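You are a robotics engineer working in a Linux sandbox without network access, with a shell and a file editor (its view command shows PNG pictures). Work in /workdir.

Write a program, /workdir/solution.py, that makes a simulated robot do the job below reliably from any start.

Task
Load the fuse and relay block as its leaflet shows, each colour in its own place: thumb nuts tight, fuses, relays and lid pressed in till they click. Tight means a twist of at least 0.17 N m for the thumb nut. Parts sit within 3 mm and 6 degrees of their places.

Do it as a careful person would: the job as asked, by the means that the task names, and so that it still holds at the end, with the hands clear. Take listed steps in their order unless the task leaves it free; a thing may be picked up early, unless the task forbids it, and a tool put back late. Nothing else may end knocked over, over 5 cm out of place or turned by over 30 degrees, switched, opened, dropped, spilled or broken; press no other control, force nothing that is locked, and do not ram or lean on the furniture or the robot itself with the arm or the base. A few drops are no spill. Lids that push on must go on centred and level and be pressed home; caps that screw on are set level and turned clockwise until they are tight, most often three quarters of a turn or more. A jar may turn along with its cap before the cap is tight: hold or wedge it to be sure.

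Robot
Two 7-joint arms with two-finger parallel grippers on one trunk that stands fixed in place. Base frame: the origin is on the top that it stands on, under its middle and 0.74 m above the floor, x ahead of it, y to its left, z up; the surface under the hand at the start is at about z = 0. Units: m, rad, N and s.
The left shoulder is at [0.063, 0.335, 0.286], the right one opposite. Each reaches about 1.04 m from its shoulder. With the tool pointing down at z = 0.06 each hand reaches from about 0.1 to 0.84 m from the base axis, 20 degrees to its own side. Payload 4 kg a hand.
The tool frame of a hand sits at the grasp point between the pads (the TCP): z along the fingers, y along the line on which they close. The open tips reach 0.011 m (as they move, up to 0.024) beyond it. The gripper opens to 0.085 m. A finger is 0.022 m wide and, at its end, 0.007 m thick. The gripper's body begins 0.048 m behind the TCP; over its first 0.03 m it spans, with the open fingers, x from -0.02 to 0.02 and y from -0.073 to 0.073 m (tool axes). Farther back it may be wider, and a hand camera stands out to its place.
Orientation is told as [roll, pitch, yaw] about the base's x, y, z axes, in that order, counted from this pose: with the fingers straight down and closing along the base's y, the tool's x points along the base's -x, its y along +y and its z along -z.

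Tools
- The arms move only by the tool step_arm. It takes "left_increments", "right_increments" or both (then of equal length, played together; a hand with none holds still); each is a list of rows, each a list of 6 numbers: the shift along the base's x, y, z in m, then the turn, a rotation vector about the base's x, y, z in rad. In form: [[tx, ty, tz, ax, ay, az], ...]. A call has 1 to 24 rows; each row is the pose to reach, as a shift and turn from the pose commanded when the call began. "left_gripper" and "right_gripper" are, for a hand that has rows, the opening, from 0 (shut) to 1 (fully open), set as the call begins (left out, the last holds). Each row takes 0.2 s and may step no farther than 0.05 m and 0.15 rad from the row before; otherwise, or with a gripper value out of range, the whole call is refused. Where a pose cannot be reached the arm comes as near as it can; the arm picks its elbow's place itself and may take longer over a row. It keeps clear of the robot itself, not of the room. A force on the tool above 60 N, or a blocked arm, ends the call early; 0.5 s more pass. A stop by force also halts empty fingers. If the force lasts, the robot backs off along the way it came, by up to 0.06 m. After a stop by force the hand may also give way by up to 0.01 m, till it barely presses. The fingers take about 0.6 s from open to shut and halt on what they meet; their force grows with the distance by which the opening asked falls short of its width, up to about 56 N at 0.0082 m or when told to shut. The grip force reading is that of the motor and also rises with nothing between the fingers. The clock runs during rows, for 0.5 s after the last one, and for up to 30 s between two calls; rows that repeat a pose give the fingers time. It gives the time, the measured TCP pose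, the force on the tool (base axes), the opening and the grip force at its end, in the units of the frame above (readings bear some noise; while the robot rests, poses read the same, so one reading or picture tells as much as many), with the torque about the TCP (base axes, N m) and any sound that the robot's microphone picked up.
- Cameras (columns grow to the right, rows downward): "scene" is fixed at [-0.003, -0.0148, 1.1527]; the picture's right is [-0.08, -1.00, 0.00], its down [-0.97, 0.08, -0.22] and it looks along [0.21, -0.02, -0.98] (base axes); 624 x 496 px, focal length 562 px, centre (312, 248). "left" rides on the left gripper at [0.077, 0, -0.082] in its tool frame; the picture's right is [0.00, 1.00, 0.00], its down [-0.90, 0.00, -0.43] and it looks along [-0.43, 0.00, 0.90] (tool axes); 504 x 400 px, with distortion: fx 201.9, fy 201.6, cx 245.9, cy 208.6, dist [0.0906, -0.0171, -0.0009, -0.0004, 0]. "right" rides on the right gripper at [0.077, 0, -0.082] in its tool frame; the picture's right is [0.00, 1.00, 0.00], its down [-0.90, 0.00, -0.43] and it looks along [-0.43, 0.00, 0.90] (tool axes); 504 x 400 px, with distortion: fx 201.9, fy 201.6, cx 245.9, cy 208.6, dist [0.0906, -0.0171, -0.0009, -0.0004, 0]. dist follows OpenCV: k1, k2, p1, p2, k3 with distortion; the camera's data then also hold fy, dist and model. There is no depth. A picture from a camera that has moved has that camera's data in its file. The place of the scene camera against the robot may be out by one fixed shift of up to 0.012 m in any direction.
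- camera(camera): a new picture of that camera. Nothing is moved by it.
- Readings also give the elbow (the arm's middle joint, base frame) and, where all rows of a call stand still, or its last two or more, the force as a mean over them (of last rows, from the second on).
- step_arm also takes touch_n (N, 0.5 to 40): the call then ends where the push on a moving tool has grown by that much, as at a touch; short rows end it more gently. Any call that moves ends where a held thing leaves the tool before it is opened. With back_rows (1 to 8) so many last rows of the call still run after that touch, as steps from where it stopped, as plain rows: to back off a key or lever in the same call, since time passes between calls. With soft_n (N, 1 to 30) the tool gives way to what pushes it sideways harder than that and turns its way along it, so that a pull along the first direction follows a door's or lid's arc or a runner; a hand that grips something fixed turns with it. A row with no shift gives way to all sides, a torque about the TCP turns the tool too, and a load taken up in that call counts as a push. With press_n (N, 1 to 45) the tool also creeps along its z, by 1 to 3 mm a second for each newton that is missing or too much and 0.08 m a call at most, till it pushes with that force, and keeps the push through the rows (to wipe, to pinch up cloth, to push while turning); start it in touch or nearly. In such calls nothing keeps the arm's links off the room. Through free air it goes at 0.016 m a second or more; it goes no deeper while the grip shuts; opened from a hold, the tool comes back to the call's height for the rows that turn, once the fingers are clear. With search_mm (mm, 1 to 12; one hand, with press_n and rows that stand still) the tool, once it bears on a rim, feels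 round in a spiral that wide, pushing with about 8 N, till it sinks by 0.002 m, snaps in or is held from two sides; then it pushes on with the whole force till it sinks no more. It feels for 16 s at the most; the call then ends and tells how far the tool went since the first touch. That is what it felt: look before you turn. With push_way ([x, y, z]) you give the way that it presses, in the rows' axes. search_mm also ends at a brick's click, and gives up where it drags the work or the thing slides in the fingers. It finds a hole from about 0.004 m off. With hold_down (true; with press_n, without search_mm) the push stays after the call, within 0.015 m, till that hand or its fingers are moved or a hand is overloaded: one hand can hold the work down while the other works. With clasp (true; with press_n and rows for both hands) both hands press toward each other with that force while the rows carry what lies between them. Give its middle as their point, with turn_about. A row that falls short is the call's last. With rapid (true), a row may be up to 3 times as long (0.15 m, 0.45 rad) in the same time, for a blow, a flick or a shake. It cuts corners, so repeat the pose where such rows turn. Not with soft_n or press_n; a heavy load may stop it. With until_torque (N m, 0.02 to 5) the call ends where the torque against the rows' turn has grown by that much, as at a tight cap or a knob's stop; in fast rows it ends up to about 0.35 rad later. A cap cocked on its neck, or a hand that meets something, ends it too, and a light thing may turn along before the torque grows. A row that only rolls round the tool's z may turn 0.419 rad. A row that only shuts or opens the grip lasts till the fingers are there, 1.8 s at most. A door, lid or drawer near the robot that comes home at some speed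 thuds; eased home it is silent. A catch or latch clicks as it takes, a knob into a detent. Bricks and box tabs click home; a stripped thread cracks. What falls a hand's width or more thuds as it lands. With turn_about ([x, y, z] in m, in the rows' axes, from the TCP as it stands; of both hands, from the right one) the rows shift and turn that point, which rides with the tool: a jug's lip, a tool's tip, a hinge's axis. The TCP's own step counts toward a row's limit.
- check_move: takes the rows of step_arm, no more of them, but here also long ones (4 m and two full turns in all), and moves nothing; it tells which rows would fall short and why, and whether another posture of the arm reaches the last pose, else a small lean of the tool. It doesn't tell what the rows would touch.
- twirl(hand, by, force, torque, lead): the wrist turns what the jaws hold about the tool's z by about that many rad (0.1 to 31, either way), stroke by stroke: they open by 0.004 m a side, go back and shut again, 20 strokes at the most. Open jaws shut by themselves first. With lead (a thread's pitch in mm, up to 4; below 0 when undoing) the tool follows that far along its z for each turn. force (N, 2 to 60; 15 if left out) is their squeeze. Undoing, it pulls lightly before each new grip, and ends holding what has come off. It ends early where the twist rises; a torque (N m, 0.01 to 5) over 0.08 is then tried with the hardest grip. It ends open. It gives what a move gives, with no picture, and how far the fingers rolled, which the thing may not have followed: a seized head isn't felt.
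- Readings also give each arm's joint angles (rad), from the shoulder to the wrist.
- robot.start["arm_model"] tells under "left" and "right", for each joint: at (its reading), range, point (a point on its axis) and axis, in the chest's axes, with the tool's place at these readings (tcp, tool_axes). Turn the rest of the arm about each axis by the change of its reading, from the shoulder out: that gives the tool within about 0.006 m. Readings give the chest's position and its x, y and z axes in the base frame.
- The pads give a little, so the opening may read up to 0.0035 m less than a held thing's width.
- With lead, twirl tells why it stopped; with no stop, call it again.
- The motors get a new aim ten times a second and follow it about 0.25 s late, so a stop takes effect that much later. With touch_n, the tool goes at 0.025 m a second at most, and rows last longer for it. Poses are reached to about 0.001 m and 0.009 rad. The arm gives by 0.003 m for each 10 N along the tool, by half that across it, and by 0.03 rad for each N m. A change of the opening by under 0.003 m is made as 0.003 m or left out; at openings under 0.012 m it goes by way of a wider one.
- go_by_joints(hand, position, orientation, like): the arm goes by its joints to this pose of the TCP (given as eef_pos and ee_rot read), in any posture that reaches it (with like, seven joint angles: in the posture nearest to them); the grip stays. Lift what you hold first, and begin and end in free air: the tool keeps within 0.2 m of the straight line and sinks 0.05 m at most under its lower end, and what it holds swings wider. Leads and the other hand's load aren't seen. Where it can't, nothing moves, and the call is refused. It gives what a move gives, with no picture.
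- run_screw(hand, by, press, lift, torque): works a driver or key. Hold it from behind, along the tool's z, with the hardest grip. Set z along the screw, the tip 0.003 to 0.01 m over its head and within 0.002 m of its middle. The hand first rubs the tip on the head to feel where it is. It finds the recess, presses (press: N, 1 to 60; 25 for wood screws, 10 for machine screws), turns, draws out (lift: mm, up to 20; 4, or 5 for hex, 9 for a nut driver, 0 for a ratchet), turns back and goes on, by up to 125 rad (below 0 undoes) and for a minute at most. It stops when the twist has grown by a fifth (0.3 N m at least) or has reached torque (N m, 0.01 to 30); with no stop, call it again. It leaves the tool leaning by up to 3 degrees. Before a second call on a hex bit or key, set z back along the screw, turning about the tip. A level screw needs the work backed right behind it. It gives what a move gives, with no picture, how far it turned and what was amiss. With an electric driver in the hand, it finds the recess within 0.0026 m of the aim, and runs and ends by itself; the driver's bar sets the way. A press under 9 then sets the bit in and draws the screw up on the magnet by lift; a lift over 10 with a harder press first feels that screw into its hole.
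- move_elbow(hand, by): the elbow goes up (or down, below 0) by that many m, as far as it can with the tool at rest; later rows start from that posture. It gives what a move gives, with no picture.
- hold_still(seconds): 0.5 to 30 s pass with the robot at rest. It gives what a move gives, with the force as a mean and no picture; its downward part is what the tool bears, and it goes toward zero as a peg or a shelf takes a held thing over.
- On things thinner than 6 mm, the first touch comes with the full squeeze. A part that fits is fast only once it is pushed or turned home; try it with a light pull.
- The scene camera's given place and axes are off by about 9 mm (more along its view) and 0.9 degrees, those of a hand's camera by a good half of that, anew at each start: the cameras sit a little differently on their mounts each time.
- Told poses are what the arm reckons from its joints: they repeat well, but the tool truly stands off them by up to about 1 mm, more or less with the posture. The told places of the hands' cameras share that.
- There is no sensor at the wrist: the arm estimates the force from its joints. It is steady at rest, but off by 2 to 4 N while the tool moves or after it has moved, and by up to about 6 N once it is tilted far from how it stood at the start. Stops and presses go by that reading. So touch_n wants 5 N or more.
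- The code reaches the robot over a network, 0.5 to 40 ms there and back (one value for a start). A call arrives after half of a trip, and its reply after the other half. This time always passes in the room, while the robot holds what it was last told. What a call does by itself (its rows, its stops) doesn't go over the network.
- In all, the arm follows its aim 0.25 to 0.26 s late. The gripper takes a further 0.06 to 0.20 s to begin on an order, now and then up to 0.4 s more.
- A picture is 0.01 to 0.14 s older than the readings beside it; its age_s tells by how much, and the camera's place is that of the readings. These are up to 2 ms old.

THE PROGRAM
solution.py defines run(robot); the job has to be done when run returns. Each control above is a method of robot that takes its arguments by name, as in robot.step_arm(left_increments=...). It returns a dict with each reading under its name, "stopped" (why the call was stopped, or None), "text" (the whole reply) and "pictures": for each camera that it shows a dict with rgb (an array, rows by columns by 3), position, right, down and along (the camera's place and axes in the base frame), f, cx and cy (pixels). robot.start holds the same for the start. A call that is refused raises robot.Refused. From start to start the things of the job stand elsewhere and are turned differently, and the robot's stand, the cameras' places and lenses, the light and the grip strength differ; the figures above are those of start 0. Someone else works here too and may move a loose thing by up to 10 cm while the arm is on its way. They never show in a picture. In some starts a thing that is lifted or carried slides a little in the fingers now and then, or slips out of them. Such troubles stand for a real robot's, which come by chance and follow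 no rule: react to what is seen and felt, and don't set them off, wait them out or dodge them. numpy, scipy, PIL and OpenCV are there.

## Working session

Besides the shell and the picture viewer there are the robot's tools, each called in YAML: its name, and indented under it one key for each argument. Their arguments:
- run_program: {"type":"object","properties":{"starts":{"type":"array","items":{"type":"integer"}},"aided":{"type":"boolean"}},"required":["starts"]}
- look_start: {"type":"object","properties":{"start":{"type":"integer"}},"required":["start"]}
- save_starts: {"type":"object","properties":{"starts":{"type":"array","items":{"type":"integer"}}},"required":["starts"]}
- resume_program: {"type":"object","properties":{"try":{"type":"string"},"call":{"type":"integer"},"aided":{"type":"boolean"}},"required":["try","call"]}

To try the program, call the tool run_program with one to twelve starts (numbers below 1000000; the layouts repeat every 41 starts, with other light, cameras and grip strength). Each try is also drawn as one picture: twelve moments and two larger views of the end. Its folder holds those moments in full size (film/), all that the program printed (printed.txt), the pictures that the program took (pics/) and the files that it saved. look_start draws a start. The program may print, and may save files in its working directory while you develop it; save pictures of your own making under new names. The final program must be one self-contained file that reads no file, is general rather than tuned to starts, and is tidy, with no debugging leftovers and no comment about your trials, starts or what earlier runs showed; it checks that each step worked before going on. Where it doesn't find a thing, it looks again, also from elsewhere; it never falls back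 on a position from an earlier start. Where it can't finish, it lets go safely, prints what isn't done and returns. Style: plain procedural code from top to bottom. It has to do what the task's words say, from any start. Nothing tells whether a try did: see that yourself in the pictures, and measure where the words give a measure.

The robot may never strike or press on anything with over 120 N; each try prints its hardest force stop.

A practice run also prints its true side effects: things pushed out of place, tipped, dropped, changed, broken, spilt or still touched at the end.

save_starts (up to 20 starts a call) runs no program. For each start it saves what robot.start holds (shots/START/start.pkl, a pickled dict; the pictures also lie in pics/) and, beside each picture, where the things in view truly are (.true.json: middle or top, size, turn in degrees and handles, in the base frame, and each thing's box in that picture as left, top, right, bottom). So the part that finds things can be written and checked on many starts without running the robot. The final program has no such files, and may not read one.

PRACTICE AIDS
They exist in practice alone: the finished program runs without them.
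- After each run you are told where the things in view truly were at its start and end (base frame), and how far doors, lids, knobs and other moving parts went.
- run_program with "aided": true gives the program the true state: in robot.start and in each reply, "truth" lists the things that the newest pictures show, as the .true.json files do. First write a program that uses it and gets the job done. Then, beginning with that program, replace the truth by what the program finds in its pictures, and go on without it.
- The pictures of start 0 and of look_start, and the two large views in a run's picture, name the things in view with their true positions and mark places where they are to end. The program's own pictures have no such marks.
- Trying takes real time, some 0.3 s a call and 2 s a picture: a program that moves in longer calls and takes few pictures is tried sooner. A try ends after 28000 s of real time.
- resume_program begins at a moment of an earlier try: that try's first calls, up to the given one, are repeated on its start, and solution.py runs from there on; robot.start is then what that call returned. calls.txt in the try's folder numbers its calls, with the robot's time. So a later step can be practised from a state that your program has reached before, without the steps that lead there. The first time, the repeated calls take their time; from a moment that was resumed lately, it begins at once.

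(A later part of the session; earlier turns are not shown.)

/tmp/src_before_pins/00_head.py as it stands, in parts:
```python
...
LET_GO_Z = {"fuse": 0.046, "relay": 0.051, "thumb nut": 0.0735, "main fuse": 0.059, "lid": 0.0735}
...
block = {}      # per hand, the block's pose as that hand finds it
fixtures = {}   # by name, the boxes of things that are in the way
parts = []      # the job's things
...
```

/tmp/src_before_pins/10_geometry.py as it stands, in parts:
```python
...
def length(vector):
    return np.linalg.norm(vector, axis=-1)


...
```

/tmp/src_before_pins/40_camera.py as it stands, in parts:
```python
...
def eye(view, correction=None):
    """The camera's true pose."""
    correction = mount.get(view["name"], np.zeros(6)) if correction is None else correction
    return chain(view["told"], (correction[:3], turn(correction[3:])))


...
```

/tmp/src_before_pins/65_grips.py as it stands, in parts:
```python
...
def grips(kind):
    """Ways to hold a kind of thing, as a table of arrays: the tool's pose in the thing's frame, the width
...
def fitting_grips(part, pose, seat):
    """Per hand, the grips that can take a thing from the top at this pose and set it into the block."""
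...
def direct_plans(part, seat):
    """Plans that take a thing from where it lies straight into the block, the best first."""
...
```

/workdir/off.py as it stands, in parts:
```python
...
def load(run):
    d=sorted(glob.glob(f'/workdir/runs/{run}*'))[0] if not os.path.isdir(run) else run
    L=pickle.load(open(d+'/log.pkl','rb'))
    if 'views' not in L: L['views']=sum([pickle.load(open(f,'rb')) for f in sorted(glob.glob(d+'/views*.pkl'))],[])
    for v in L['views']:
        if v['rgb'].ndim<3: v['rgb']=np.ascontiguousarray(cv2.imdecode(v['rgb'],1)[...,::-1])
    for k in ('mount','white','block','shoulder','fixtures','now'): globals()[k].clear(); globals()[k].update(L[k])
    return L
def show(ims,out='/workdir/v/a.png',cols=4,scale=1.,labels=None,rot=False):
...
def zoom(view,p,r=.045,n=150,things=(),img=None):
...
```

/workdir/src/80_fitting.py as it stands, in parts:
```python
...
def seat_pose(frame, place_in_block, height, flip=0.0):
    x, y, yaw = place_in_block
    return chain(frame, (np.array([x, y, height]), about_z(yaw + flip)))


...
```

```bash
cd /workdir && cat src/80_fitting.py src/90_run.py; cat seg.sh; ./seg.sh 041_start79 828 60
```

```text
# ---------------------------------------------------------------- fitting things into the block

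def seat_pose(frame, place_in_block, height, flip=0.0):
    x, y, yaw = place_in_block
    return chain(frame, (np.array([x, y, height]), about_z(yaw + flip)))


def push(robot, hand, home):
    """Presses down ever harder, giving way sideways so that nothing jams, till something has
    snapped in with the tool at the height given. Tells whether it has."""
    for force in (15, 24, 32, 39, 45, None):
        if force:
            step(robot, hand, np.zeros((10, 6)), press_n=force, soft_n=2)
        else:
            step(robot, hand, np.outer(np.arange(1, 4) * -0.001, [0, 0, 1, 0, 0, 0]))
        proud = tool_pose(hand)[0][2] - home
        if now["snapped"] and abs(proud) < 0.003:
            return True
        if now["stopped"] or proud < -0.003:
            break
    return False


def ease_off(robot, hand):
    """Takes the push off the tool."""
    for _ in range(4):
        force = now[hand + "_contact_force"][2]
        if force > 5:
            step(robot, hand, [[0, 0, force / 3200, 0, 0, 0]])


def press_in(robot, hand, part, home):
    """Presses a fuse or relay that stands in its pocket home with the shut fingertips, if need be
    with the other hand too. Tells whether it has snapped in."""
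    top = home[0] + (part_outline(part["kind"])[:, 2].max() + tip_reach(0) - 0.001) * Z
    for hand in (hand, OTHER[hand], hand):
        tools = np.array([top] * 2), home[1] @ about_z(np.array([0, np.pi])) @ TOOL_DOWN
        cost = strain(hand, tools) + 0.2 * length(turn_of(tools[1] @ tool_pose(hand)[1].T))
        goal = pick_out(tools, cost.argmin())
        if np.isfinite(cost.min()) and reach_out(robot, hand, shifted(goal, 0.03 * Z), 0.0, goal):
            proud = lower(robot, hand, shifted(goal, -0.004 * Z)) - 0.004
            stands = now["stopped"] and -0.002 < proud < 0.011
            done = stands and push(robot, hand, top[2])
            ease_off(robot, hand)
            rise(robot, hand, 0.03)
            if done or not stands:
                return bool(done)
    return False


def tighten(robot, hand, height):
    """Runs the held thumb nut down its stud till, after two turns or more, the twist has twice risen to the torque
    asked. Each round begins at this height, which keeps the fingertips off the main fuse. Tells whether it is tight."""
    start, wide = tool_pose(hand)[0] * [1, 1, 0] + height * Z, held[hand]["width"] + 0.012
    rolled = stops = misses = 0
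    for _ in range(12):
        rolled += note(robot.twirl(hand=hand, by=12, force=15, torque=NUT_TORQUE, lead=NUT_PITCH_MM)).get("fingers rolled", 0)
        stops = stops + 1 if rolled > 4 * np.pi and "rose to the torque" in (now["stopped"] or "") else 0
        misses = misses + 1 if opening(hand) < 0.012 else 0
        if stops == 2 or misses == 3:
            break
        if misses:
            set_fingers(robot, hand, wide)
        lower(robot, hand, (start, tool_pose(hand)[1]))
    return stops == 2


def feel_way_in(robot, hand, goal):
    """Lowers the held thing into its place, feeling round where it bears on a rim. Pins are pushed on
    into their contacts, and a nut is let centre itself on its stud. Tells whether the thing is in."""
    kind = held[hand]["part"]["kind"]

    def short():
        return tool_pose(hand)[0][2] - goal[0][2]

    def settle():
        if kind == "thumb nut":
            step(robot, hand, np.zeros((6, 6)), press_n=7, soft_n=2)
        elif kind in PLUGS and 0.0015 < short() < 0.008:
            go_straight(robot, hand, shifted(tool_pose(hand), -(short() + 0.004) * Z), pace=0.0015, touch_n=13)

    if lower(robot, hand, shifted(goal, (ENTRY[kind] + 0.006) * Z)) > 0.002:
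        return False
    lower(robot, hand, goal, 0.0015)
    settle()
    if short() > (0.0022 if kind == "thumb nut" else 0.003):
        step(robot, hand, np.zeros((2, 6)), press_n=9, search_mm=4, push_way=[0, 0, -1])
        settle()
    return short() < 0.0035


def set_in(robot, hand, place_in_block, flip):
    """Takes the held thing to its place in the block and makes it fast there. Tells whether it is."""
    part = held[hand]["part"]
    kind = part["kind"]
    home = seat_pose(block[hand], place_in_block, HOME_Z[kind], flip)
    pressed = chain(home, invert(held[hand]["pose"]))
    goal, height = shifted(pressed, (LET_GO_Z[kind] - HOME_Z[kind]) * Z), HOVER + (0.02 if kind == "lid" else 0)
    if not carry(robot, hand, goal, height):
        return False
    now["snapped"] = False
    if not feel_way_in(robot, hand, goal):
        setbacks.append((hand, goal))
        ease_off(robot, hand)
        rise(robot, hand, height)
        still_held(robot, hand)
        return False
    if not still_held(robot, hand):
        return False
    done = kind != "lid" or push(robot, hand, pressed[0][2])
    ease_off(robot, hand)
    if kind == "thumb nut":
        done = tighten(robot, hand, goal[0][2])
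    let_go(robot, hand, 0.0035)
    if kind in PLUGS:
        done = press_in(robot, hand, part, home)
    if done:
        part.update(pose=home, done=True)
    else:
        lose(part, home[0], dropped=True)
    return done


def fit_one(robot, kind, colour, place_in_block):
    """Fits a thing of this kind and colour at this place. Tells whether it is fast there."""
    seat = seat_pose(block["left"], place_in_block, LET_GO_Z[kind])
    good = grips(kind)["value"].max() - (4.2 if kind == "fuse" else 2.2)
    setbacks.clear()
    for _ in range(40):
        loose = [part for part in parts if (part["kind"], part["colour"]) == (kind, colour) and not part["done"]]
        for part in loose:
            if not part["pose"] and ("near" in part or not any(other["pose"] for other in loose)):
                look_for(robot, part)
        options = [(part, direct_plans(part, seat)) for part in loose if part["pose"]]
        if not options:
            continue
        part, plans = max(options, key=lambda option: (option[1][0]["value"] if option[1] else -9) - option[0]["tries"]
                          + 20 * (option[0]["laid_out"] or option[0]["dropped"]))
        part["tries"] += 1
        if part["tries"] == 1 and kind != "lid" and may_lean(part, part["pose"]):
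            look_closer(robot, part)
            continue
        if hard_to_read(part):
            plans = []
        if (not plans or plans[0]["value"] < good - 1.5 * part["laid_out"]) and lay_out(robot, part, seat):
            continue
        if not plans:
            if not nudge(robot, part):
                make_room(robot, part)
        elif take(robot, part, plans[0]):
            if set_in(robot, plans[0]["hand"], place_in_block, plans[0]["turn"]):
                return True
            if plans[0]["hand"] in held:
                put_aside(robot, plans[0]["hand"])
    return False


def make_room(robot, part):
    """Moves the nearest loose neighbour of a thing that can't be got at; without one, the thing is seen afresh."""
    others = [other for other in parts if other is not part and other["pose"] and not other["done"]
              and other["kind"] != "rack" and length(other["pose"][0] - part["pose"][0]) < 0.06 + spread_for(other["kind"])[0]]
    for other in sorted(others, key=lambda other: length(other["pose"][0] - part["pose"][0])):
        if lay_out(robot, other, seat_pose(block["left"], (0, 0, 0), LET_GO_Z[other["kind"]] + 0.06)):
            return
    lose(part, part["pose"][0])
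# ---------------------------------------------------------------- the job

def add_parts(sorts):
    added = [{"kind": kind, "colour": colour, "pose": None, "tries": 0, "dropped": False, "laid_out": False, "done": False}
             for kind, colour in sorts]
    parts.extend(added)
    return added


def find_and_calibrate(robot):
    """Finds the block and calibrates both hands' cameras on it. Gives the pictures taken, or None."""
    views = [view_of(name, picture) for name, picture in robot.start["pictures"].items()]
    fixtures["unseen"] = [box(flat_pose(0.75, 0, 0), (0, 0, 0), (0.25, 0.8, 0.15))]
    for hand in HANDS:
        park(robot, hand)
    guess = find_block(views + [snap(robot, "scene")])
    if guess is None:
        guess = find_block(survey(robot, 0.3 * X, (0.15, 0.4), 0.02))
    if guess is None:
        return None
    del fixtures["unseen"]
    set_block_boxes(guess)
    set_leaflet_boxes(usual_board(guess))
    fixtures["wall"] = [box(guess, (0.57, 0, 0), (0.1, 1, 1))]
    views = []
    for hand in HANDS:
        taken = calibrate(robot, hand, guess) or calibrate(robot, hand, guess)
        park(robot, hand)
        if not taken:
            return None
        views += taken
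    rotation = Rotation.from_matrix([block[hand][1] for hand in HANDS]).mean().as_matrix()
    block.update({hand: (block[hand][0], rotation) for hand in HANDS})
    set_block_boxes(block["left"])
    return views


def take_stock(robot, views):
    """Finds racks, lid, leaflet and parts. Gives the leaflet's colours, or None."""
    middle = block["left"][0] + 0.025 * X
    views = views + survey(robot, middle, (0.36, 0.66), 0.006)
    board = find_leaflet(views)
    for kind, colour, count in (("rack", "wood", 2), ("lid", "grey", 1)):
        search(add_parts([(kind, colour)] * count), views, middle, (0.39, 0.59), SEARCH_HEIGHTS[kind])
    small = ([("main fuse", "orange")] + [("thumb nut", "red")] * 2 + [("fuse", colour) for colour in FUSE_COLOURS * 2]
             + [("relay", colour) for colour in RELAY_COLOURS * 2])
    search(add_parts(small), views, middle, (0.39, 0.59), (0.009, 0.02), FAINT)
    return read_leaflet(robot, board)


def load_block(robot):
    """Goes through the leaflet's steps, striking each off the list of what is undone."""
    views = find_and_calibrate(robot)
    colours = views and take_stock(robot, views)
    if not colours:
        print("The leaflet could not be read." if views else "The block was not found.")
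        return
    steps = ([("main fuse", "orange", (*np.mean(STUDS, 0), np.pi / 2))] + [("thumb nut", "red", (*stud, 0)) for stud in STUDS]
             + [("fuse", colour, (*pocket, np.pi / 2)) for colour, pocket in zip(colours, FUSE_POCKETS)]
             + [("relay", colour, (*pocket, 0)) for colour, pocket in zip(colours[len(FUSE_POCKETS):], RELAY_POCKETS)]
             + [("lid", "grey", (0, 0, np.pi / 2))])
    undone[:] = [f"{colour} {kind}" for kind, colour, _ in steps]
    for kind, colour, place_in_block in steps:
        if not fit_one(robot, kind, colour, place_in_block):
            return
        undone.pop(0)


def withdraw(robot):
    """Lays down whatever the hands still hold, and takes them away."""
    for hand in list(held):
        put_aside(robot, hand)
    for hand in HANDS:
        park(robot, hand)


def run(robot):
    for state in (now, shoulder, mount, white, block, fixtures, parts, setbacks, held):
        state.clear()
    undone[:] = ["the whole job"]
    note(robot.start)
    for hand in HANDS:
        points = robot.start["arm_model"][hand]["point"]
        shoulder[hand] = np.array([*points[0][:2], points[1][2]]) + robot.start["chest position"]
    for stage in (load_block, withdraw):
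        try:
            stage(robot)
        except Exception as trouble:
            print(f"Gave up on {stage.__name__}: {trouble!r}")
    print("Not done: " + ", ".join(undone) if undone else "The block is loaded and its lid is on.")
#!/bin/bash
# seg.sh RUN CALL [n] : trace of the step that begins at that call
awk -v c="c$2]" '/ == /{on=($2==c)} on' runs/$1/trace.txt | grep -v "looked for.*true-bel\|unwind" | cut -c1-${W:-165} | head -${3:-30}
[1860 c828] == grey lid [0.0, 0.0]
[1860 c828]   take left stage [300.0, 505.3, 36.0] up[0.0, 0.0, 1.0] v5.6 w14 gap8 tilt0
[1863 c831]     refit [-3.8, 1.7, 0.0] 2.9deg fill 0.73 
[1880 c842]     refit [-0.7, -1.0, 0.0] 0.7deg fill 0.72 
[1880 c842]     set down True [285.8, 530.8, 36.0] [-0.7, -1.0, 0.0]
[1880 c842]   take left stage [285.1, 529.8, 36.0] up[0.0, 0.0, 1.0] v5.6 w14 gap8 tilt0
[1881 c845]     refit [-0.3, 1.0, 0.0] 0.8deg fill 0.73 
[1894 c856]     refit [1.6, -1.4, 0.0] 0.9deg fill 0.72 
[1894 c856]     set down True [285.8, 530.8, 36.0] [1.6, -1.4, 0.0]
[1894 c856]   take left stage [287.4, 529.4, 36.0] up[0.0, 0.0, 1.0] v5.6 w14 gap8 tilt0
[1896 c859]     refit [0.5, -0.3, 0.0] 0.9deg fill 0.72 
[1904 c864]       step p [288.4, 529.0, 123.5] F [0.3, -1.0, -1.4] w 0.0 | stopped in row 2 (left hand): the held thing left the tool
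[1904 c864]   !lost grey lid [288.4, 529.0, 123.5] True
[1905 c865]   !take failed
[1922 c880]   looked for grey lid [290.0, 530.4, 36.0] up[0.0, 0.0, 1.0] None 
[1922 c880]   take left stage [290.0, 530.4, 36.0] up[0.0, 0.0, 1.0] v5.4 w14 gap8 tilt30
[1929 c883]     refit [7.1, 1.9, 0.0] 1.2deg fill 0.75 
[1945 c894]     refit [-1.3, 2.8, 0.0] 0.7deg fill 0.75 
[1945 c894]     set down True [285.8, 530.8, 36.0] [-1.3, 2.8, 0.0]
[1945 c894]   take left stage [284.5, 533.7, 36.0] up[0.0, 0.0, 1.0] v5.6 w14 gap8 tilt0
[1947 c897]     refit [-3.4, 4.6, 0.0] 0.8deg fill 0.69 
[1963 c908]     refit [0.2, -0.7, 0.0] 0.2deg fill 0.72 
[1963 c908]     set down True [325.8, 530.7, 36.0] [0.2, -0.7, 0.0]
[1963 c908]   take left stage [326.0, 530.0, 36.0] up[0.0, 0.0, 1.0] v5.6 w14 gap8 tilt0
[1964 c911]     refit [0.6, -0.6, 0.0] 0.2deg fill 0.74 
[1980 c922]     refit [1.0, 0.6, 0.0] 0.1deg fill 0.72 
[1980 c922]     set down True [325.8, 530.7, 36.0] [1.0, 0.6, 0.0]
[1980 c922]   take left stage [326.8, 531.3, 36.0] up[0.0, 0.0, 1.0] v5.6 w14 gap8 tilt0
[1987 c926]     refit [-0.9, -1.9, 0.0] 0.3deg fill 0.72 
[2002 c934]       step p [325.9, 530.7, 85.1] F [1.7, -0.7, -3.4] w 14.0 | stopped in row 14 (left hand): TOUCH
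[2004 c937]     refit [0.6, -1.5, 0.0] 0.1deg fill 0.72 
[2004 c937]     set down True [325.8, 530.7, 36.0] [0.6, -1.5, 0.0]
[2004 c937]   take left stage [326.3, 529.2, 36.0] up[0.0, 0.0, 1.0] v5.6 w14 gap8 tilt0
[2005 c940]     refit [0.7, -1.1, 0.0] 0.0deg fill 0.72 
[2022 c951]     refit [-2.4, 1.7, 0.0] 0.3deg fill 0.71 
[2022 c951]     set down True [325.8, 530.7, 36.0] [-2.4, 1.7, 0.0]
[2022 c951]   take left stage [323.4, 532.4, 36.0] up[0.0, 0.0, 1.0] v5.6 w14 gap8 tilt0
[2029 c955]     refit [5.8, -2.1, 0.0] 1.0deg fill 0.73 
[2045 c966]     refit [0.8, 0.5, 0.0] 0.0deg fill 0.73 
[2045 c966]     set down True [285.8, 530.8, 36.0] [0.8, 0.5, 0.0]
[2045 c966]   take left stage [286.5, 531.3, 36.0] up[0.0, 0.0, 1.0] v5.6 w14 gap8 tilt0
[2052 c970]     refit [2.2, -1.2, 0.0] 0.0deg fill 0.71 
[2073 c982]     refit [-2.6, 0.3, 0.0] 0.2deg fill 0.73 
[2073 c982]     set down True [285.8, 530.8, 36.0] [-2.6, 0.3, 0.0]
[2073 c982]   take left stage [283.2, 531.1, 36.0] up[0.0, 0.0, 1.0] v5.6 w14 gap8 tilt0
[2079 c986]     refit [4.7, -2.0, 0.0] 0.3deg fill 0.73 
[2094 c997]     refit [0.0, -0.7, 0.0] 1.1deg fill 0.73 
[2094 c997]     set down True [285.8, 530.8, 36.0] [0.0, -0.7, 0.0]
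[2094 c997]   take left stage [285.8, 530.1, 36.0] up[0.0, 0.0, 1.0] v5.6 w14 gap8 tilt0
[2095 c1000]     refit [1.0, 0.2, 0.0] 0.3deg fill 0.73 
[2114 c1012]     refit [-0.7, 0.9, 0.0] 0.8deg fill 0.71 
[2114 c1012]     set down True [285.8, 530.8, 36.0] [-0.7, 0.9, 0.0]
[2114 c1012]   take left stage [285.1, 531.7, 36.0] up[0.0, 0.0, 1.0] v5.6 w14 gap8 tilt0
[2116 c1015]     refit [1.0, 0.1, 0.0] 0.6deg fill 0.71 
[2131 c1026]     refit [-0.8, -2.0, 0.0] 1.1deg fill 0.74 
[2131 c1026]     set down True [325.8, 530.7, 36.0] [-0.8, -2.0, 0.0]
[2131 c1026]   take left stage [324.9, 528.6, 36.0] up[0.0, 0.0, 1.0] v5.6 w14 gap8 tilt0
[2137 c1030]     refit [1.1, 1.1, 0.0] 1.4deg fill 0.72 
[2154 c1041]     refit [3.1, -1.0, 0.0] 0.2deg fill 0.73 
[2154 c1041]     set down True [325.8, 530.7, 36.0] [3.1, -1.0, 0.0]
```

```bash
cd /workdir && cat off.py | head -60; ./seg.sh 041_start141 444 50
```

```text
import glob,pickle,sys,os,time,numpy as np,cv2
np.set_printoptions(precision=2,suppress=True,linewidth=170)
for f in sorted(glob.glob('/workdir/src/[0-8]*.py')): exec(compile(open(f).read(),f,'exec'),globals())
def load(run):
    d=sorted(glob.glob(f'/workdir/runs/{run}*'))[0] if not os.path.isdir(run) else run
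    L=pickle.load(open(d+'/log.pkl','rb'))
    if 'views' not in L: L['views']=sum([pickle.load(open(f,'rb')) for f in sorted(glob.glob(d+'/views*.pkl'))],[])
    for v in L['views']:
        if v['rgb'].ndim<3: v['rgb']=np.ascontiguousarray(cv2.imdecode(v['rgb'],1)[...,::-1])
    for k in ('mount','white','block','shoulder','fixtures','now'): globals()[k].clear(); globals()[k].update(L[k])
    return L
def show(ims,out='/workdir/v/a.png',cols=4,scale=1.,labels=None,rot=False):
    o=[]
    for k,im in enumerate(ims):
        im=np.ascontiguousarray((im[::-1,::-1] if rot else im)[...,::-1]) if im.ndim==3 else cv2.cvtColor(np.clip(im,0,255).astype(np.uint8),cv2.COLOR_GRAY2BGR)
        if scale!=1: im=cv2.resize(im,None,fx=scale,fy=scale,interpolation=cv2.INTER_CUBIC if scale>1 else cv2.INTER_AREA)
        cv2.putText(im,str(labels[k] if labels else k),(3,12),0,0.42,(0,255,255),1); o.append(im)
    h=max(i.shape[0] for i in o);w=max(i.shape[1] for i in o); cols=min(cols,len(o))
    M=np.zeros(((len(o)+cols-1)//cols*h,cols*w,3),np.uint8)
    for k,i in enumerate(o): M[k//cols*h:k//cols*h+i.shape[0],k%cols*w:k%cols*w+i.shape[1]]=i
    cv2.imwrite(out,M)
def truth_of(L):
    o={}
    for v in L['views']:
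        for t in v.get('truth') or []: o[(t['name'],tuple(t['centre']))]=t
    return list(o.values())
NM={'fuse':'maxi fuse','relay':'plug-in relay','lid':'fuse block lid'}
def zoom(view,p,r=.045,n=150,things=(),img=None):
    px=project(view,np.array([p]))[0]; k=r/length(eye(view)[0]-p)*202*1.1; s=n/2/k
    M=np.array([[s,0,n/2-px[0]*s],[0,s,n/2-px[1]*s]])
    im=cv2.warpAffine(view['rgb'] if img is None else img,M,(n,n),flags=cv2.INTER_CUBIC); o=im.copy()
    for kind,pose in things:
        for pts,edges,_ in meshes(kind):
            q=np.clip((project(view,place(pose,pts))-px)*s+n/2,-1e4,1e4)
            for a,b in edges: cv2.line(o,tuple((q[a]*16).astype(int)),tuple((q[b]*16).astype(int)),(255,255,255),1,cv2.LINE_AA,4)
    return cv2.addWeighted(im,.55,o,.45,0)
[1116 c444] == green fuse [-51.0, 73.0]
[1141 c457]   closer [305.0, -132.2, 4.5] up[1.0, 0.0, 0.0] true-bel [-0.0, 0.2, 1.5] tilt 94 yaw -165.0
[1141 c457]   !nudge green fuse [305.0, -132.2, 4.5] up[1.0, 0.0, 0.0] None
[1141 c457]   !make room
[1141 c457]   !lost green fuse [305.0, -132.2, 4.5] False
[1164 c466]   !nudge green fuse [304.3, -132.4, 4.5] up[1.0, 0.0, 0.0] None
[1164 c466]   !make room
[1164 c466]   !lost green fuse [304.3, -132.4, 4.5] False
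[1190 c476]   !nudge green fuse [304.1, -132.3, 4.5] up[1.0, 0.0, 0.0] None
[1190 c476]   !make room
[1190 c476]   !lost green fuse [304.1, -132.3, 4.5] False
[1215 c486]   !nudge green fuse [303.9, -132.3, 4.5] up[1.0, 0.0, 0.0] None
[1215 c486]   !make room
[1215 c486]   !lost green fuse [303.9, -132.3, 4.5] False
[1241 c496]   !nudge green fuse [304.7, -132.4, 4.5] up[1.0, 0.0, 0.0] None
[1241 c496]   !make room
[1241 c496]   !lost green fuse [304.7, -132.4, 4.5] False
[1266 c506]   !nudge green fuse [304.1, -132.3, 4.5] up[1.0, 0.0, 0.0] None
[1266 c506]   !make room
[1266 c506]   !lost green fuse [304.1, -132.3, 4.5] False
[1291 c516]   !nudge green fuse [304.6, -132.3, 4.5] up[1.0, 0.0, 0.0] None
[1291 c516]   !make room
[1291 c516]   !lost green fuse [304.6, -132.3, 4.5] False
[1315 c526]   !nudge green fuse [303.9, -132.3, 4.5] up[1.0, 0.0, 0.0] None
[1315 c526]   !make room
[1315 c526]   !lost green fuse [303.9, -132.3, 4.5] False
[1340 c536]   !nudge green fuse [303.9, -132.5, 4.5] up[1.0, 0.0, 0.0] None
[1340 c536]   !make room
[1340 c536]   !lost green fuse [303.9, -132.5, 4.5] False
[1366 c546]   !nudge green fuse [304.5, -132.3, 4.5] up[1.0, 0.0, 0.0] None
[1366 c546]   !make room
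[1366 c546]   !lost green fuse [304.5, -132.3, 4.5] False
[1390 c556]   !nudge green fuse [304.6, -132.5, 4.5] up[1.0, 0.0, 0.0] None
[1390 c556]   !make room
[1390 c556]   !lost green fuse [304.6, -132.5, 4.5] False
[1415 c566]   !nudge green fuse [304.4, -132.2, 4.5] up[1.0, 0.0, 0.0] None
[1415 c566]   !make room
[1415 c566]   !lost green fuse [304.4, -132.2, 4.5] False
[1440 c576]   !elbow move_elbow left 293.1 [1.09, 0.51, 0.32, 2.05, -1.28, 0.55, -1.26] [305.3, -119.1, 131.0]
[1442 c577]   !nudge green fuse [304.1, -132.3, 4.5] up[1.0, 0.0, 0.0] None
[1442 c577]   !make room
[1442 c577]   !lost green fuse [304.1, -132.3, 4.5] False
[1467 c587]   !nudge green fuse [303.8, -132.4, 4.5] up[1.0, 0.0, 0.0] None
[1467 c587]   !make room
[1467 c587]   !lost green fuse [303.8, -132.4, 4.5] False
[1494 c597]   !nudge green fuse [303.8, -132.2, 4.5] up[1.0, 0.0, 0.0] None
[1494 c597]   !make room
[1494 c597]   !lost green fuse [303.8, -132.2, 4.5] False
[1521 c607]   !nudge green fuse [304.6, -132.4, 4.5] up[1.0, 0.0, 0.0] None
[1521 c607]   !make room
```

```bash
cd /workdir && cat src/30_motion.py; cat src/45_block.py | sed -n 1,60p
```

```text
# ---------------------------------------------------------------- motion

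def note(reply):
    sound = reply["text"].partition("heard:")[2].partition("\n")[0]
    now.update(reply, snapped=now.get("snapped") or "snap" in sound or "click" in sound)
    return reply


def rows_for(start, poses):
    """Poses as rows: shifts and turns from the start, the turns running on past half a circle."""
    turns, last = turn_of(poses[1] @ start[1].T), np.zeros(3)
    for k, vector in enumerate(turns):
        turns[k] = last = min((vector + n * 2 * np.pi * unit(vector) for n in (-1, 0, 1)),
                              key=lambda option: length(option - last))
    return np.hstack([poses[0] - start[0], turns])


def straight(start, end, count=None):
    shift, angle = gap_between(start, end)
    count = count or int(max(shift / 0.008, angle / 0.03)) + 1
    share = np.arange(1, count + 1)[:, None] / count
    return start[0] + share * (end[0] - start[0]), turn(share * turn_of(end[1] @ start[1].T)) @ start[1]


def joined(*paths):
    return np.concatenate([path[0] for path in paths]), np.concatenate([path[1] for path in paths])


def step(robot, hand, rows, width=None, **options):
    options[hand + "_increments"] = np.asarray(rows, float).tolist()
    if width is not None:
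        options[hand + "_gripper"] = float(np.clip(width / FULL_OPENING, 0, 1))
    return note(robot.step_arm(**options))


def follow(robot, hand, path, width=None, pace=0.045, **options):
    """Plays a finely divided path in as few rows as the pace allows. Tells why it stopped, if it did."""
    while len(path[0]):
        fine = rows_for(tool_pose(hand), path)
        rows, last, k = [], np.zeros(6), 0
        while k < len(fine) and len(rows) < 24 and length(last[3:]) < 2.6:
            excess = np.maximum(length(fine[k:, :3] - last[:3]) / pace, length(fine[k:, 3:] - last[3:]) / 0.145)
            if excess[0] > 1:
                last = last + (fine[k] - last) / (excess[0] + 0.01)
            else:
                k += int(np.argmax(excess > 1)) or len(excess)
                last = fine[k - 1]
            rows.append(last)
        reply = step(robot, hand, rows, width, **options)
        if reply["stopped"]:
            return reply["stopped"]
        path = pick_out(path, slice(k, None))
    return None


def go_straight(robot, hand, pose, width=None, pace=0.045, **options):
    start = tool_pose(hand)
    shift, angle = gap_between(start, pose)
    count = int(max(shift / pace, angle / 0.145) * 1.02) + 1
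    return follow(robot, hand, straight(start, pose, count), width, pace, **options)


def set_fingers(robot, hand, width, rows=1):
    return step(robot, hand, np.zeros((rows, 6)), width)


def carried_balls(hand, width):
    balls = hand_balls(width)
    if hand in held:
        outline = place(held[hand]["pose"], part_outline(held[hand]["part"]["kind"]))
        balls = np.vstack([balls, np.pad(outline, ((0, 0), (0, 1)))])
    return balls


def detours():
    """Ways round things, the plainest first: the margin to keep, a height, a bulge outward, and sidesteps at both ends."""
    plain = sorted(itertools.product((0, 0.09, 0.11, 0.13, 0.16, 0.19, 0.25, 0.33, 0.4), (0, -0.03, 0.08, -0.08, 0.18)),
                   key=lambda option: option[0] + 2 * abs(option[1]))
    for height, bulge in plain:
        yield 0.022, height, bulge, np.zeros((2, 3))
    for margin in np.geomspace(0.022, 0.006, 120):
        yield margin, *plain[RANDOM.integers(len(plain))], RANDOM.normal(0, 0.035, (2, 3)) * [1, 1, 0]


def routes(hand, goal, width):
    """Yields clear paths to the goal, each with its pace: up, round the arm's own foot, and down."""
    start, balls, boxes = tool_pose(hand), carried_balls(hand, width), obstacles()
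    joints = now[hand + "_joint angles"]
    wound = (joints[4] + joints[6]) * (-1 if hand == "left" else 1)
    both = np.array([start[0], goal[0]]), np.array([start[1], goal[1]])
    ends, easy = clearances(hand, both, balls, boxes), np.isfinite(strain(hand, both)).all()
    first, last = arm_terms(hand, both)
    twist = wound + wrap(first[5] - wound)
    twists = [t for t in last[5] + np.array([-2 * np.pi, 0, 2 * np.pi]) if abs(t) < 4.0]

    def clear_paths(end_twist):
        for margin, height, bulge, sidesteps in detours():
            up, over = (shifted(pose, side + max(height - pose[0][2], 0) * Z) for pose, side in zip((start, goal), sidesteps))
            a, b = arm_terms(hand, up), arm_terms(hand, over)
            a[5], b[5] = twist + wrap(a[5] - twist), end_twist + wrap(b[5] - end_twist)
            share = np.linspace(0, 1, int(np.abs((b - a) * [40, 80, 80, 30, 30, 25]).max() + 200 * abs(bulge)) + 2)[1:]
            terms = a + share[:, None] * (b - a)
            terms[:, 1] = np.maximum(terms[:, 1] + bulge * np.sin(np.pi * share), min(a[1], b[1], 0.26))
            path = joined(straight(start, up), poses_of_terms(hand, terms), straight(over, goal))
            if easy and margin > 0.012 and not np.isfinite(strain(hand, path)).all():
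                continue
            from_ends = ends[:, None] + 0.1 * np.abs(path[0][:, None] - both[0]).sum(-1)
            wanted = np.minimum(margin, from_ends.min(-1) - 0.002)
            if (clearances(hand, path, balls, boxes) > np.maximum(wanted.min(0), np.minimum(wanted, 0.002))).all():
                yield path, 2 * margin

    ways = [clear_paths(t) for t in sorted(twists, key=lambda t: abs(t - twist) + 6 * max(abs(t) - 2.9, 0))]
    for way in ways * 3:
        yield from itertools.islice(way, 1)


def arm_can_follow(robot, hand, path):
    rows = rows_for(tool_pose(hand), path)
    keep = np.unique(np.linspace(len(rows) - 1, 0, 24, endpoint=False).round().astype(int))
    try:
        reply = robot.check_move(**{hand + "_increments": rows[keep].tolist()})
    except robot.Refused:
        return False
    return not any("fall short" in name for name in reply)


def find_route(robot, hand, goal, width, then=None):
    """A route to the goal that the arm can follow, and go on from to the pose 'then'."""
    for path, pace in routes(hand, goal, width):
        if arm_can_follow(robot, hand, joined(path, straight(goal, then)) if then else path):
            return path, pace
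    return None


def rest_pose(hand):
    return poses_of_terms(hand, np.array([0.8 if hand == "left" else -0.8, 0.41, 0.64, 0, 0, 0]))


def unwind(robot, hand):
    """Lifts the hand, and sets the arm straight by its joints: elbow up, camera outward."""
    terms = arm_terms(hand, tool_pose(hand))
    terms[:5] = np.clip(terms[0], -1.2, 1.2), 0.41, 0.66, 0, 0
    for path, pace in routes(hand, poses_of_terms(hand, terms), opening(hand)):
        follow(robot, hand, path, pace=pace)
        break
    if tool_pose(hand)[0][2] < 0.2:
        go_straight(robot, hand, shifted(tool_pose(hand), 0.15 * Z))
    for bearing, out_and_up in itertools.product((terms[0], terms[0] / 2, 0), ((0.41, 0.66), (0.33, 0.7), (0.46, 0.72))):
        position, rotation = poses_of_terms(hand, np.array([bearing, *out_and_up, 0, 0, 0]))
        like = [bearing * (-1 if hand == "left" else 1), 0.25, 0, 1.4, 0, 1.5, 0]
        with contextlib.suppress(robot.Refused):
            note(robot.go_by_joints(hand=hand, position=position.tolist(), like=like,
                                    orientation=Rotation.from_matrix(rotation @ TOOL_DOWN).as_euler("xyz").tolist()))
            return
    note(robot.move_elbow(hand=hand, by=0.3))


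def contorted(hand):
    joints = np.abs(now[hand + "_joint angles"])
    return joints[2] > 0.9 or joints[4] > 1.3


def travel(robot, hand, goal, width=None, then=None):
    """Takes the hand to the goal through free air. Tells whether it got there."""
    wide = opening(hand) if width is None else max(width, opening(hand))
    route = find_route(robot, hand, goal, wide, then)
    if route is None and contorted(hand):
        unwind(robot, hand)
        route = find_route(robot, hand, goal, wide, then)
    if route and not follow(robot, hand, route[0], width, route[1]):
        if rod_distance(np.array(now[hand + "_elbow"]), MAST) < 0.13:
            note(robot.move_elbow(hand=hand, by=0.15))
        shift, angle = gap_between(tool_pose(hand), goal)
        if shift > 0.003 or angle > 0.03:
            go_straight(robot, hand, goal)
            shift, angle = gap_between(tool_pose(hand), goal)
        if shift < 0.004 and angle < 0.04:
            return True
    setbacks.append((hand, then or goal))
    return False


def reach_out(robot, hand, goal, width=None, then=None):
    """Travels with one hand, once the other is out of the way."""
    park(robot, OTHER[hand])
    return travel(robot, hand, goal, width, then)


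def park(robot, hand):
    if gap_between(tool_pose(hand), rest_pose(hand))[0] > 0.01:
        if not travel(robot, hand, rest_pose(hand)) or contorted(hand):
            unwind(robot, hand)
            travel(robot, hand, rest_pose(hand))
# ---------------------------------------------------------------- the block, and calibration on it

def flat_pose(x, y, yaw):
    return np.array([x, y, 0.0]), about_z(yaw)


def deck_drawing(cell, yaw):
    """The block from above, light with dark pockets, and the mask of its deck."""
    points = plane(flat_pose(0, 0, -yaw), 0.142, 0.142, cell / 2)
    x, y = points[..., 0], points[..., 1]
    drawing = np.ones(x.shape, np.float32)
    for px, py, half_x, half_y in POCKETS + [(*np.mean(STUDS, 0), 0.0125, 0.038)]:
        drawing[(abs(x - px) < half_x) & (abs(y - py) < half_y)] = 0
    deck = (abs(x) < DECK_HALF[0]) & (abs(y) < DECK_HALF[1])
    return cv2.blur(drawing, (3, 3))[::2, ::2], deck[::2, ::2].astype(np.float32)


def match_deck(view, pose, reach, cell, yaws):
    """Where the deck fits best within reach of the pose: (fit, position, yaw from the pose's)."""
    points = plane(shifted(pose, POCKET_RIM_Z * Z), reach[0] + 0.142, reach[1] + 0.142, cell)
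    pixels = project(view, points)
    seen = sample(unhidden(view).astype(np.float32), pixels)
    light = sample(view["rgb"].min(2).astype(np.float32), pixels)
    light = (light - cv2.blur(light * seen, (25, 25)) / (cv2.blur(seen, (25, 25)) + 1e-3)) * seen
    best = (0, pose[0], 0)
    for yaw in yaws:
        drawing, deck = deck_drawing(cell, yaw)
        drawing = (drawing - cv2.blur(drawing * deck, (25, 25)) / (cv2.blur(deck, (25, 25)) + 1e-3)) * deck
        energy = cv2.matchTemplate(light * light, deck, cv2.TM_CCORR) + 50 * deck.sum()
        fit = cv2.matchTemplate(light, drawing, cv2.TM_CCORR) / np.sqrt(energy * (drawing ** 2).sum())
        row, column = np.unravel_index(fit.argmax(), fit.shape)
        if fit.max() > best[0]:
            best = (fit.max(), points[row + len(deck) // 2, column + len(deck) // 2] - POCKET_RIM_Z * Z, yaw)
    return best


def find_block(views):
    found = [match_deck(view, flat_pose(0.35, 0, 0), (0.25, 0.45), 0.003, np.radians(np.arange(-180, 180, 6)))
             + (view["name"] in HANDS,) for view in views]
    fit, position, yaw, _ = max(found, key=lambda entry: entry[0] + 0.1 * entry[3])
    return (position, about_z(yaw)) if fit > 0.5 else None


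def pocket_rims():
    """Points on the pockets' rims, and the ways that lead from them out onto the deck."""
    points, ways = [], []
    for x, y, half_x, half_y in POCKETS:
        for side in (-1, 1):
            for share in np.linspace(-0.7, 0.7, 2 if half_y < 0.01 else 5):
                points.append((x + side * half_x, y + share * half_y, POCKET_RIM_Z))
                ways.append(side * X)
            for share in np.linspace(-0.7, 0.7, 5):
                points.append((x + share * half_x, y + side * half_y, POCKET_RIM_Z))
                ways.append(side * Y)
    return np.array(points), np.array(ways)


def find_edges(view, image, points, ways, reach):
    """Looks along each way for the steepest rise of the image near its point, which lies on a level edge.
    Gives the pixels found, the edges' normals and the image's values before and after the rise."""
```

```bash
cd /workdir && cat > t67.py <<'E'
exec(open('off.py').read())
L=load('041_start79')
print(L.keys()); print(list(L['snaps'].keys())[-3:])
S=L['snaps'][max(L['snaps'])]
print(type(S), S.keys() if isinstance(S,dict) else len(S))
E
python3 t67.py; cat src/x_log.py | sed -n 1,90p | cut -c1-220 | grep -n "snaps" ; cat t47.py | head -30
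```

```text
dict_keys(['snaps', 'fails', 'mount', 'white', 'block', 'shoulder', 'fixtures', 'parts', 'held', 'now', 'views'])
17:    pickle.dump(dict(snaps=SNAPS,fails=FAILS,**state(),**extra),open('log.pkl','wb'))
21:    S=L if call is None else [s for c,s in L['snaps'] if c==call][-1]
exec(open('w.py').read())
def sim(p,verbose=False):
    seat=seat_pose(block['left'],(-.005,.045,np.pi/2),.046); out=[]; setbacks.clear()
    for n in range(1,8):
        s=staging_plan(p,seat); awkward=not s or s['gap']<.008 or (s['endwise'] and p['kind']=='fuse')
        if s and (not awkward or n%3==0): out.append(desc(p,s)); return True,out
        r=nudge_plan(p)
        if not r:
            out.append(desc(p,s)); return bool(s),out
        p['pose']=shifted(p['pose'],r[2]-unit(r[2])*.005); setbacks.append(r[:2]); out.append('n'+r[0][0]+str((p['pose'][0][:2]*1e3).round()))
    return False,out
if __name__=='__main__':
  for th in [(.138,-.287,y) for y in (-144,36,-54,126)]+[(.274,-.3744,137),(.2755,-.3642,92),(.27,-.44,121)]:
    p,=world(.2246,-.1396,[(.1949,-.4395),(.3456,-.4407)],None,[('fuse',*th)])
    print(th,*sim(p))Traceback (most recent call last):
  File "/workdir/t67.py", line 3, in <module>
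    print(L.keys()); print(list(L['snaps'].keys())[-3:])
                                ^^^^^^^^^^^^^^^
AttributeError: 'list' object has no attribute 'keys'
```

```bash
cd /workdir && ls runs/041_start141 | head; ls runs/041_start141/film | head -20; ls runs/041_start141/pics | tail -5
```

```text
calls.txt
film
film.png
log.pkl
pics
printed.txt
solution.py
trace.txt
views000.pkl
views001.pkl
00_0s.png
01_35s.png
02_85s.png
03_131s.png
04_210s.png
05_373s.png
06_756s.png
07_1037s.png
08_1303s.png
09_1534s.png
10_1908s.png
11_2153s.png
891_left.png
894_left.json
894_left.png
897_left.json
897_left.png
```

```bash
cd /workdir && sed -n 8,30p src/x_log.py | cut -c1-250; cat w.py; cat > t67.py <<'E'
exec(open('off.py').read())
def restore(L,call):
    S=[s for c,s in L['snaps'] if c==call][-1]
    for k in ('mount','white','block','shoulder','fixtures','now','held'): globals()[k].clear(); globals()[k].update(S[k])
    parts[:]=S['parts']
if __name__=='__main__':
    L=load('041_start79'); restore(L,828)
    lid=[p for p in parts if p['kind']=='lid'][0]
    print(block['left'][0], lid['pose'])
    seat=seat_pose(block['left'],(0,0,np.pi/2),LET_GO_Z['lid'])
    print('good',grips('lid')['value'].max()-2.2)
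    for h,t in fitting_grips(lid,lid['pose'],seat).items(): print(h,np.sort(t['value'])[::-1][:8], len(t['value']))
    for p in direct_plans(lid,seat): print(p['hand'],p['value'],p['turn'])
    for p in parts:
        if p['kind']=='rack': print(p['pose'][0])
E
python3 t67.py
```

```text
def mm(x): return (np.asarray(x)*1e3).round(1).tolist()
CALLS=[0]; LASTFILL=[0]
import copy
def state(): return copy.deepcopy(dict(mount=mount,white=white,block=block,shoulder=shoulder,fixtures=fixtures,parts=parts,held=held,now={k:v for k,v in now.items() if k not in('pictures',)}))
_snap=snap
def snap(robot,name):
    r=robot.camera(camera=name); v=view_of(name,r['pictures'][name]); v['truth']=r.get('truth'); v['tag']=TAG[0]; v['time']=now['time']; v['q']=now.get(name+'_joint angles')
    v['state']=copy.deepcopy(dict(parts=parts,held=held)); LOG.append(dict(v,rgb=cv2.imencode('.jpg',v['rgb'][...,::-1],[cv2.IMWRITE_JPEG_QUALITY,98,cv2.IMWRITE_JPEG_SAMPLING_FACTOR,cv2.IMWRITE_JPEG_SAMPLING_FACTOR_444])[1])); return v
def dump(**extra):
    pickle.dump(dict(snaps=SNAPS,fails=FAILS,**state(),**extra),open('log.pkl','wb'))
    for k in range(0,len(LOG),50): pickle.dump(LOG[k:k+50],open('views%03d.pkl'%(k//50),'wb'))
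def restore(path,call=None):
    L=pickle.load(open(path,'rb'))
    S=L if call is None else [s for c,s in L['snaps'] if c==call][-1]
    for k in ('mount','white','block','shoulder','fixtures','held'): globals()[k].clear(); globals()[k].update(S.get(k,{}))
    parts[:]=[dict(dict(done=False,laid_out=False),**p) for p in S.get('parts',[])]; CALLS[0]=call or 0
    return L
def R(h,label=''):
    t=now['text'].replace('the force on the tool changed by as much as was asked','TOUCH').split('; the commanded pose')[0]; i=[l for l in t.split('\n') if not any(l.startswith(p) for p in ('left_','right_','time','chest','left joints','right joints'
    T(label,'p',mm(now[h+'_eef_pos']),'F',now[h+'_contact_force'],'w',mm(now[h+'_gripper_width']),'|',' '.join(i)[:300])
def wrapfn(name,after=None,before=None):
    f=globals()[name]
    def g(*a,**k):
# synthetic worlds from truth + traces
exec(open('off.py').read())
import json,re
KN={'maxi fuse':'fuse','plug-in relay':'relay','thumb nut':'thumb nut','main fuse':'main fuse'}
def world(bx,by,racks,lid,things):
    L=load('runs/033_start14'); parts.clear(); fixtures.clear(); setbacks.clear()
    for h in HANDS: block[h]=flat_pose(bx,by,0)
    set_block_boxes(block['left']); set_leaflet_boxes(usual_board(block['left'])); fixtures["wall"] = [box(block['left'], (0.57, 0, 0), (0.1, 1, 1))]
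    def add(kind,col,pose): parts.append(dict(kind=kind,colour=col,pose=pose,tries=0,dropped=False,laid_out=False,done=False)); return parts[-1]
    for r in racks: add('rack','wood',resting('rack',*r,np.eye(3)))
    if lid: add('lid','grey',resting('lid',*lid[:2],about_z(lid[2])))
    return [add(k,'red',resting(k,x,y,about_z(np.radians(yaw))@SIDES[k][0])) for k,x,y,yaw in things]
def desc(part,p):
    if not p: return 'NONE'
    T=tools_for(part['pose'],p); return '%s v%.1f w%.0f gap%.0f tilt%.0f'%(p['hand'][0],p['value'],p['width']*1e3,p['gap']*1e3,np.degrees(np.arccos(np.clip(-T[1][2,2],-1,1))))
def ndesc(r): return r and (r[0],(r[1][0]*1e3).round(),r[1][1][:,2],r[1][1][:,0],(r[2]*1e3).round())
[0.27 0.21 0.  ] (array([0.3 , 0.51, 0.04]), array([[ 1.  ,  0.08,  0.  ],
       [-0.08,  1.  ,  0.  ],
       [ 0.  ,  0.  ,  1.  ]]))
good 0.7999999999999998
left [] 0
right [3. 3. 3. 3.] 4
[ 0.25 -0.09  0.01]
[ 0.4  -0.09  0.01]
```

```bash
cd /workdir && cat > t68.py <<'E'
exec(open('t67.py').read().split("if __name__")[0])
L=load('041_start141'); restore(L,444)
print(block['left'][0])
for p in parts:
    if p['pose'] and not p['done']: print(p['kind'],p['colour'],(p['pose'][0]*1e3).round(1),p['pose'][1][2], p['tries'])
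for k,v in fixtures.items():
    for b in v: print(k,(b[0]*1e3).round(),(b[2]*1e3).round())
vs=[v for v in L['views'] if 1116<v['time']<1220 and length(eye(v)[0]-np.array([.305,-.132,0]))<.3][:8]
show([zoom(v,np.array([.305,-.132,0.01]),.09,300) for v in vs],cols=4)
E
python3 t68.py; grep -n "def set_block_boxes" -A16 src/45_block.py; cat src/50_shapes.py
```

```text
[0.32 0.01 0.  ]
rack wood [ 296.4 -290.1    9. ] [0. 0. 1.] 0
rack wood [ 444.3 -290.4    9. ] [0. 0. 1.] 0
lid grey [446.2 417.2  36. ] [0. 0. 1.] 0
fuse yellow [ 190.5 -386.2    4.5] [1. 0. 0.] 0
fuse green [ 303.6 -133.     4.5] [1. 0. 0.] 0
fuse blue [194.6  -3.5   4.5] [1. 0. 0.] 0
relay black [462.  -72.7  11. ] [1. 0. 0.] 0
relay purple [ 355.  -136.4   15.3] [ 0.91 -0.2   0.36] 0
relay teal [466.8  73.2  11. ] [1. 0. 0.] 0
relay black [ 615.5 -287.9   11. ] [1. 0. 0.] 0
relay purple [ 434.1 -172.6   11. ] [1. 0. 0.] 0
relay teal [  90.6 -233.8   11. ] [1. 0. 0.] 0
block [324.  10.   0.] [ 81. 121.  37.]
block [324.  10.   0.] [ 77. 117.  44.]
block [324.  10.   0.] [ 12. 141.   7.]
block [377.  61.   0.] [12. 38. 52.]
block [324.  10.   0.] [  4. 135.  10.]
wall [899.   9.   0.] [ 100. 1000. 1000.]
leaflet [643.   7. 109.] [156. 213.  50.]
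leaflet [636.   7.   0.] [100. 213.  12.]
126:def set_block_boxes(pose):
127-    fixtures["block"] = [box(pose, (0, 0, 0), (0.081, 0.121, 0.037)), box(pose, (0, 0, 0), (*DECK_HALF, DECK_Z)),
128-                         box(pose, (0, 0, 0), (0.012, 0.141, 0.007)),
129-                         box(pose, (*np.mean(STUDS, 0), 0), (0.0125, 0.038, PLINTH_Z)),
130-                         box(pose, (0, 0, 0), (0.004, 0.135, 0.01))]
131-
132-
133-def calibrate(robot, hand, guess):
134-    """Looks at the block from ways as different as can be reached, and fits the camera to it."""
135-    circle = np.radians(np.arange(0, 360, 30))
136-    bearings, spins = combinations(circle, circle)
137-    poses = looking_at(guess[0] + DECK_Z * Z, 0.21, bearings, np.radians(60), spins)
138-    usable = (strain(hand, poses) < 1.2) & (clearance(hand, poses, hand_balls(FULL_OPENING), obstacles()) > 0.03)
139-    chosen = []
140-    while usable.any() and len(chosen) < 14:
141-        apart = sum(-1 / (0.1 + length(turn_of(poses[1] @ poses[1][k].T))) ** 2
142-                    - 0.1 / (0.1 + length(poses[1][:, 2] - poses[1][k, 2])) ** 2 for k in chosen)
# ---------------------------------------------------------------- shapes and colours

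def mesh(pieces):
    """Upright prisms as corners, edges, and the signs with which the edges run round the faces."""
    points, edges, faces = [], [], []
    for middle, half, sides in pieces:
        k = np.arange(sides)
        angles = (k + 0.5) * 2 * np.pi / sides
        ring = np.stack([np.cos(angles), np.sin(angles), 0 * k], 1) / (np.cos(np.pi / 4) if sides == 4 else 0.99)
        low, high = len(points) + k, len(points) + sides + k
        edges += [*zip(low, np.roll(low, -1)), *zip(high, np.roll(high, -1)), *zip(low, high)]
        points += [*((ring - Z) * half + middle), *((ring + Z) * half + middle)]
        one = np.eye(sides)
        faces.append(np.block([[one, -one, np.roll(one, 1, 1) - one], [np.repeat(np.eye(3)[:2], sides, 1)]]))
    return np.array(points) / 1000, np.array(edges), block_diag(*faces)


def part_boxes(part):
    return [box(part["pose"], np.divide(middle, 1000), np.divide(half, 1000))
            for layer in SHAPES[part["kind"]] for middle, half, _ in layer[1]]


@functools.cache
def meshes(kind):
    return [mesh(pieces) for _, pieces in SHAPES[kind]]


@functools.cache
def part_outline(kind):
    """Points along the edges of a kind of thing."""
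    return np.concatenate([np.linspace(points[a], points[b], int(length(points[a] - points[b]) / 0.02) + 1, False)
                           for points, edges, _ in meshes(kind) for a, b in edges])


def resting(kind, x, y, rotation, support=0.0):
    """The poses in which a thing, so turned, lies on a level support."""
    lowest = (part_outline(kind) @ rotation[..., 2, :, None])[..., 0].min(-1)
    return np.stack(np.broadcast_arrays(x, y, support - lowest), -1), rotation


def ramp(value, none, full):
    return np.clip((value - none) / (full - none), 0, 1)


def tints(rgb):
    """Hue in degrees, saturation and brightness."""
    a, b = rgb[..., 0] - (rgb[..., 1] + rgb[..., 2]) / 2, (rgb[..., 1] - rgb[..., 2]) * 0.866
    light = (rgb[..., 0] + rgb[..., 1] + rgb[..., 2]) / 3
    return np.degrees(np.arctan2(b, a)), np.hypot(a, b) / (light + 0.05), light


def of_hue(colour, hue):
    middle, spread, _ = HUES[colour]
    return ramp(np.abs((hue - middle + 180) % 360 - 180), 2 * spread, spread)


def share_of(colour, rgb):
    """How far each pixel of an evenly lit picture has this colour, from 0 to 1."""
    hue, saturation, light = tints(rgb)
    green = rgb[..., 1] - (rgb[..., 0] + rgb[..., 2]) / 2
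    if colour in HUES:
        return of_hue(colour, hue) * ramp(saturation * np.maximum(light, 1), 0.2 if colour == "green" else 0.1, HUES[colour][2])
    if colour == "mat":
        return ramp(np.abs(hue - 128), 55, 35) * ramp(green / (light + 0.05), 0.04, 0.08) * ramp(saturation, 0.4, 0.28)
    dull = ramp(saturation * np.minimum(light, 1), 0.25, 0.12)
    if colour == "black":
        return dull * ramp(green, 0.11, 0.02) * ramp(light, 1.7, 1.3)
    if colour == "dark":
        return ramp(light, 0.85, 0.6)
    if colour == "steel":
        return dull * ramp(green / (light + 0.05), 0.11, 0.03) * ramp(light, 0.5, 0.8)
    if colour in ("grey", "paper"):
        return dull * ramp(green / (light + 0.05), 0.13, 0.075)
    if colour == "pins":
        return np.maximum(share_of("brass", rgb), ramp(np.abs(hue - 85), 45, 30) * ramp(saturation, 0.2, 0.4))
    warm = ramp(np.abs(hue - (45 if colour == "brass" else 25)), 40, 22) * ramp(saturation, 0.1, 0.4)
    wood = (colour == "brass") * ramp(np.abs(hue - 32), 11, 7) * ramp(np.abs(saturation - 0.42), 0.25, 0.17)
    return np.maximum(warm, ramp(light, 1.35, 1.7) if colour == "brass" else ramp(light, 1.25, 1.5)) * (1 - wood)


def glare(rgb):
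    """How far each pixel is bleached, so that it tells nothing of a colour."""
    _, saturation, light = tints(rgb)
    return ramp(light, 1.15, 1.35) * ramp(saturation, 0.35, 0.2)


def evenly_lit(view):
    """The picture with its colour cast and shadows taken out: the mat has a brightness of 1."""
    if "even" not in view:
        rgb = view["rgb"] * (white[view["name"]] / 117).astype(np.float32)
        small = cv2.resize(rgb, None, fx=0.25, fy=0.25, interpolation=cv2.INTER_AREA)
        mat = share_of("mat", small)
        light = ((cv2.GaussianBlur(small.mean(2) * mat, (0, 0), 7) + 0.0085)
                 / (cv2.GaussianBlur(mat, (0, 0), 7) + 0.01))
        view["even"] = rgb / cv2.resize(light, rgb.shape[1::-1])[..., None]
    return view["even"]
```

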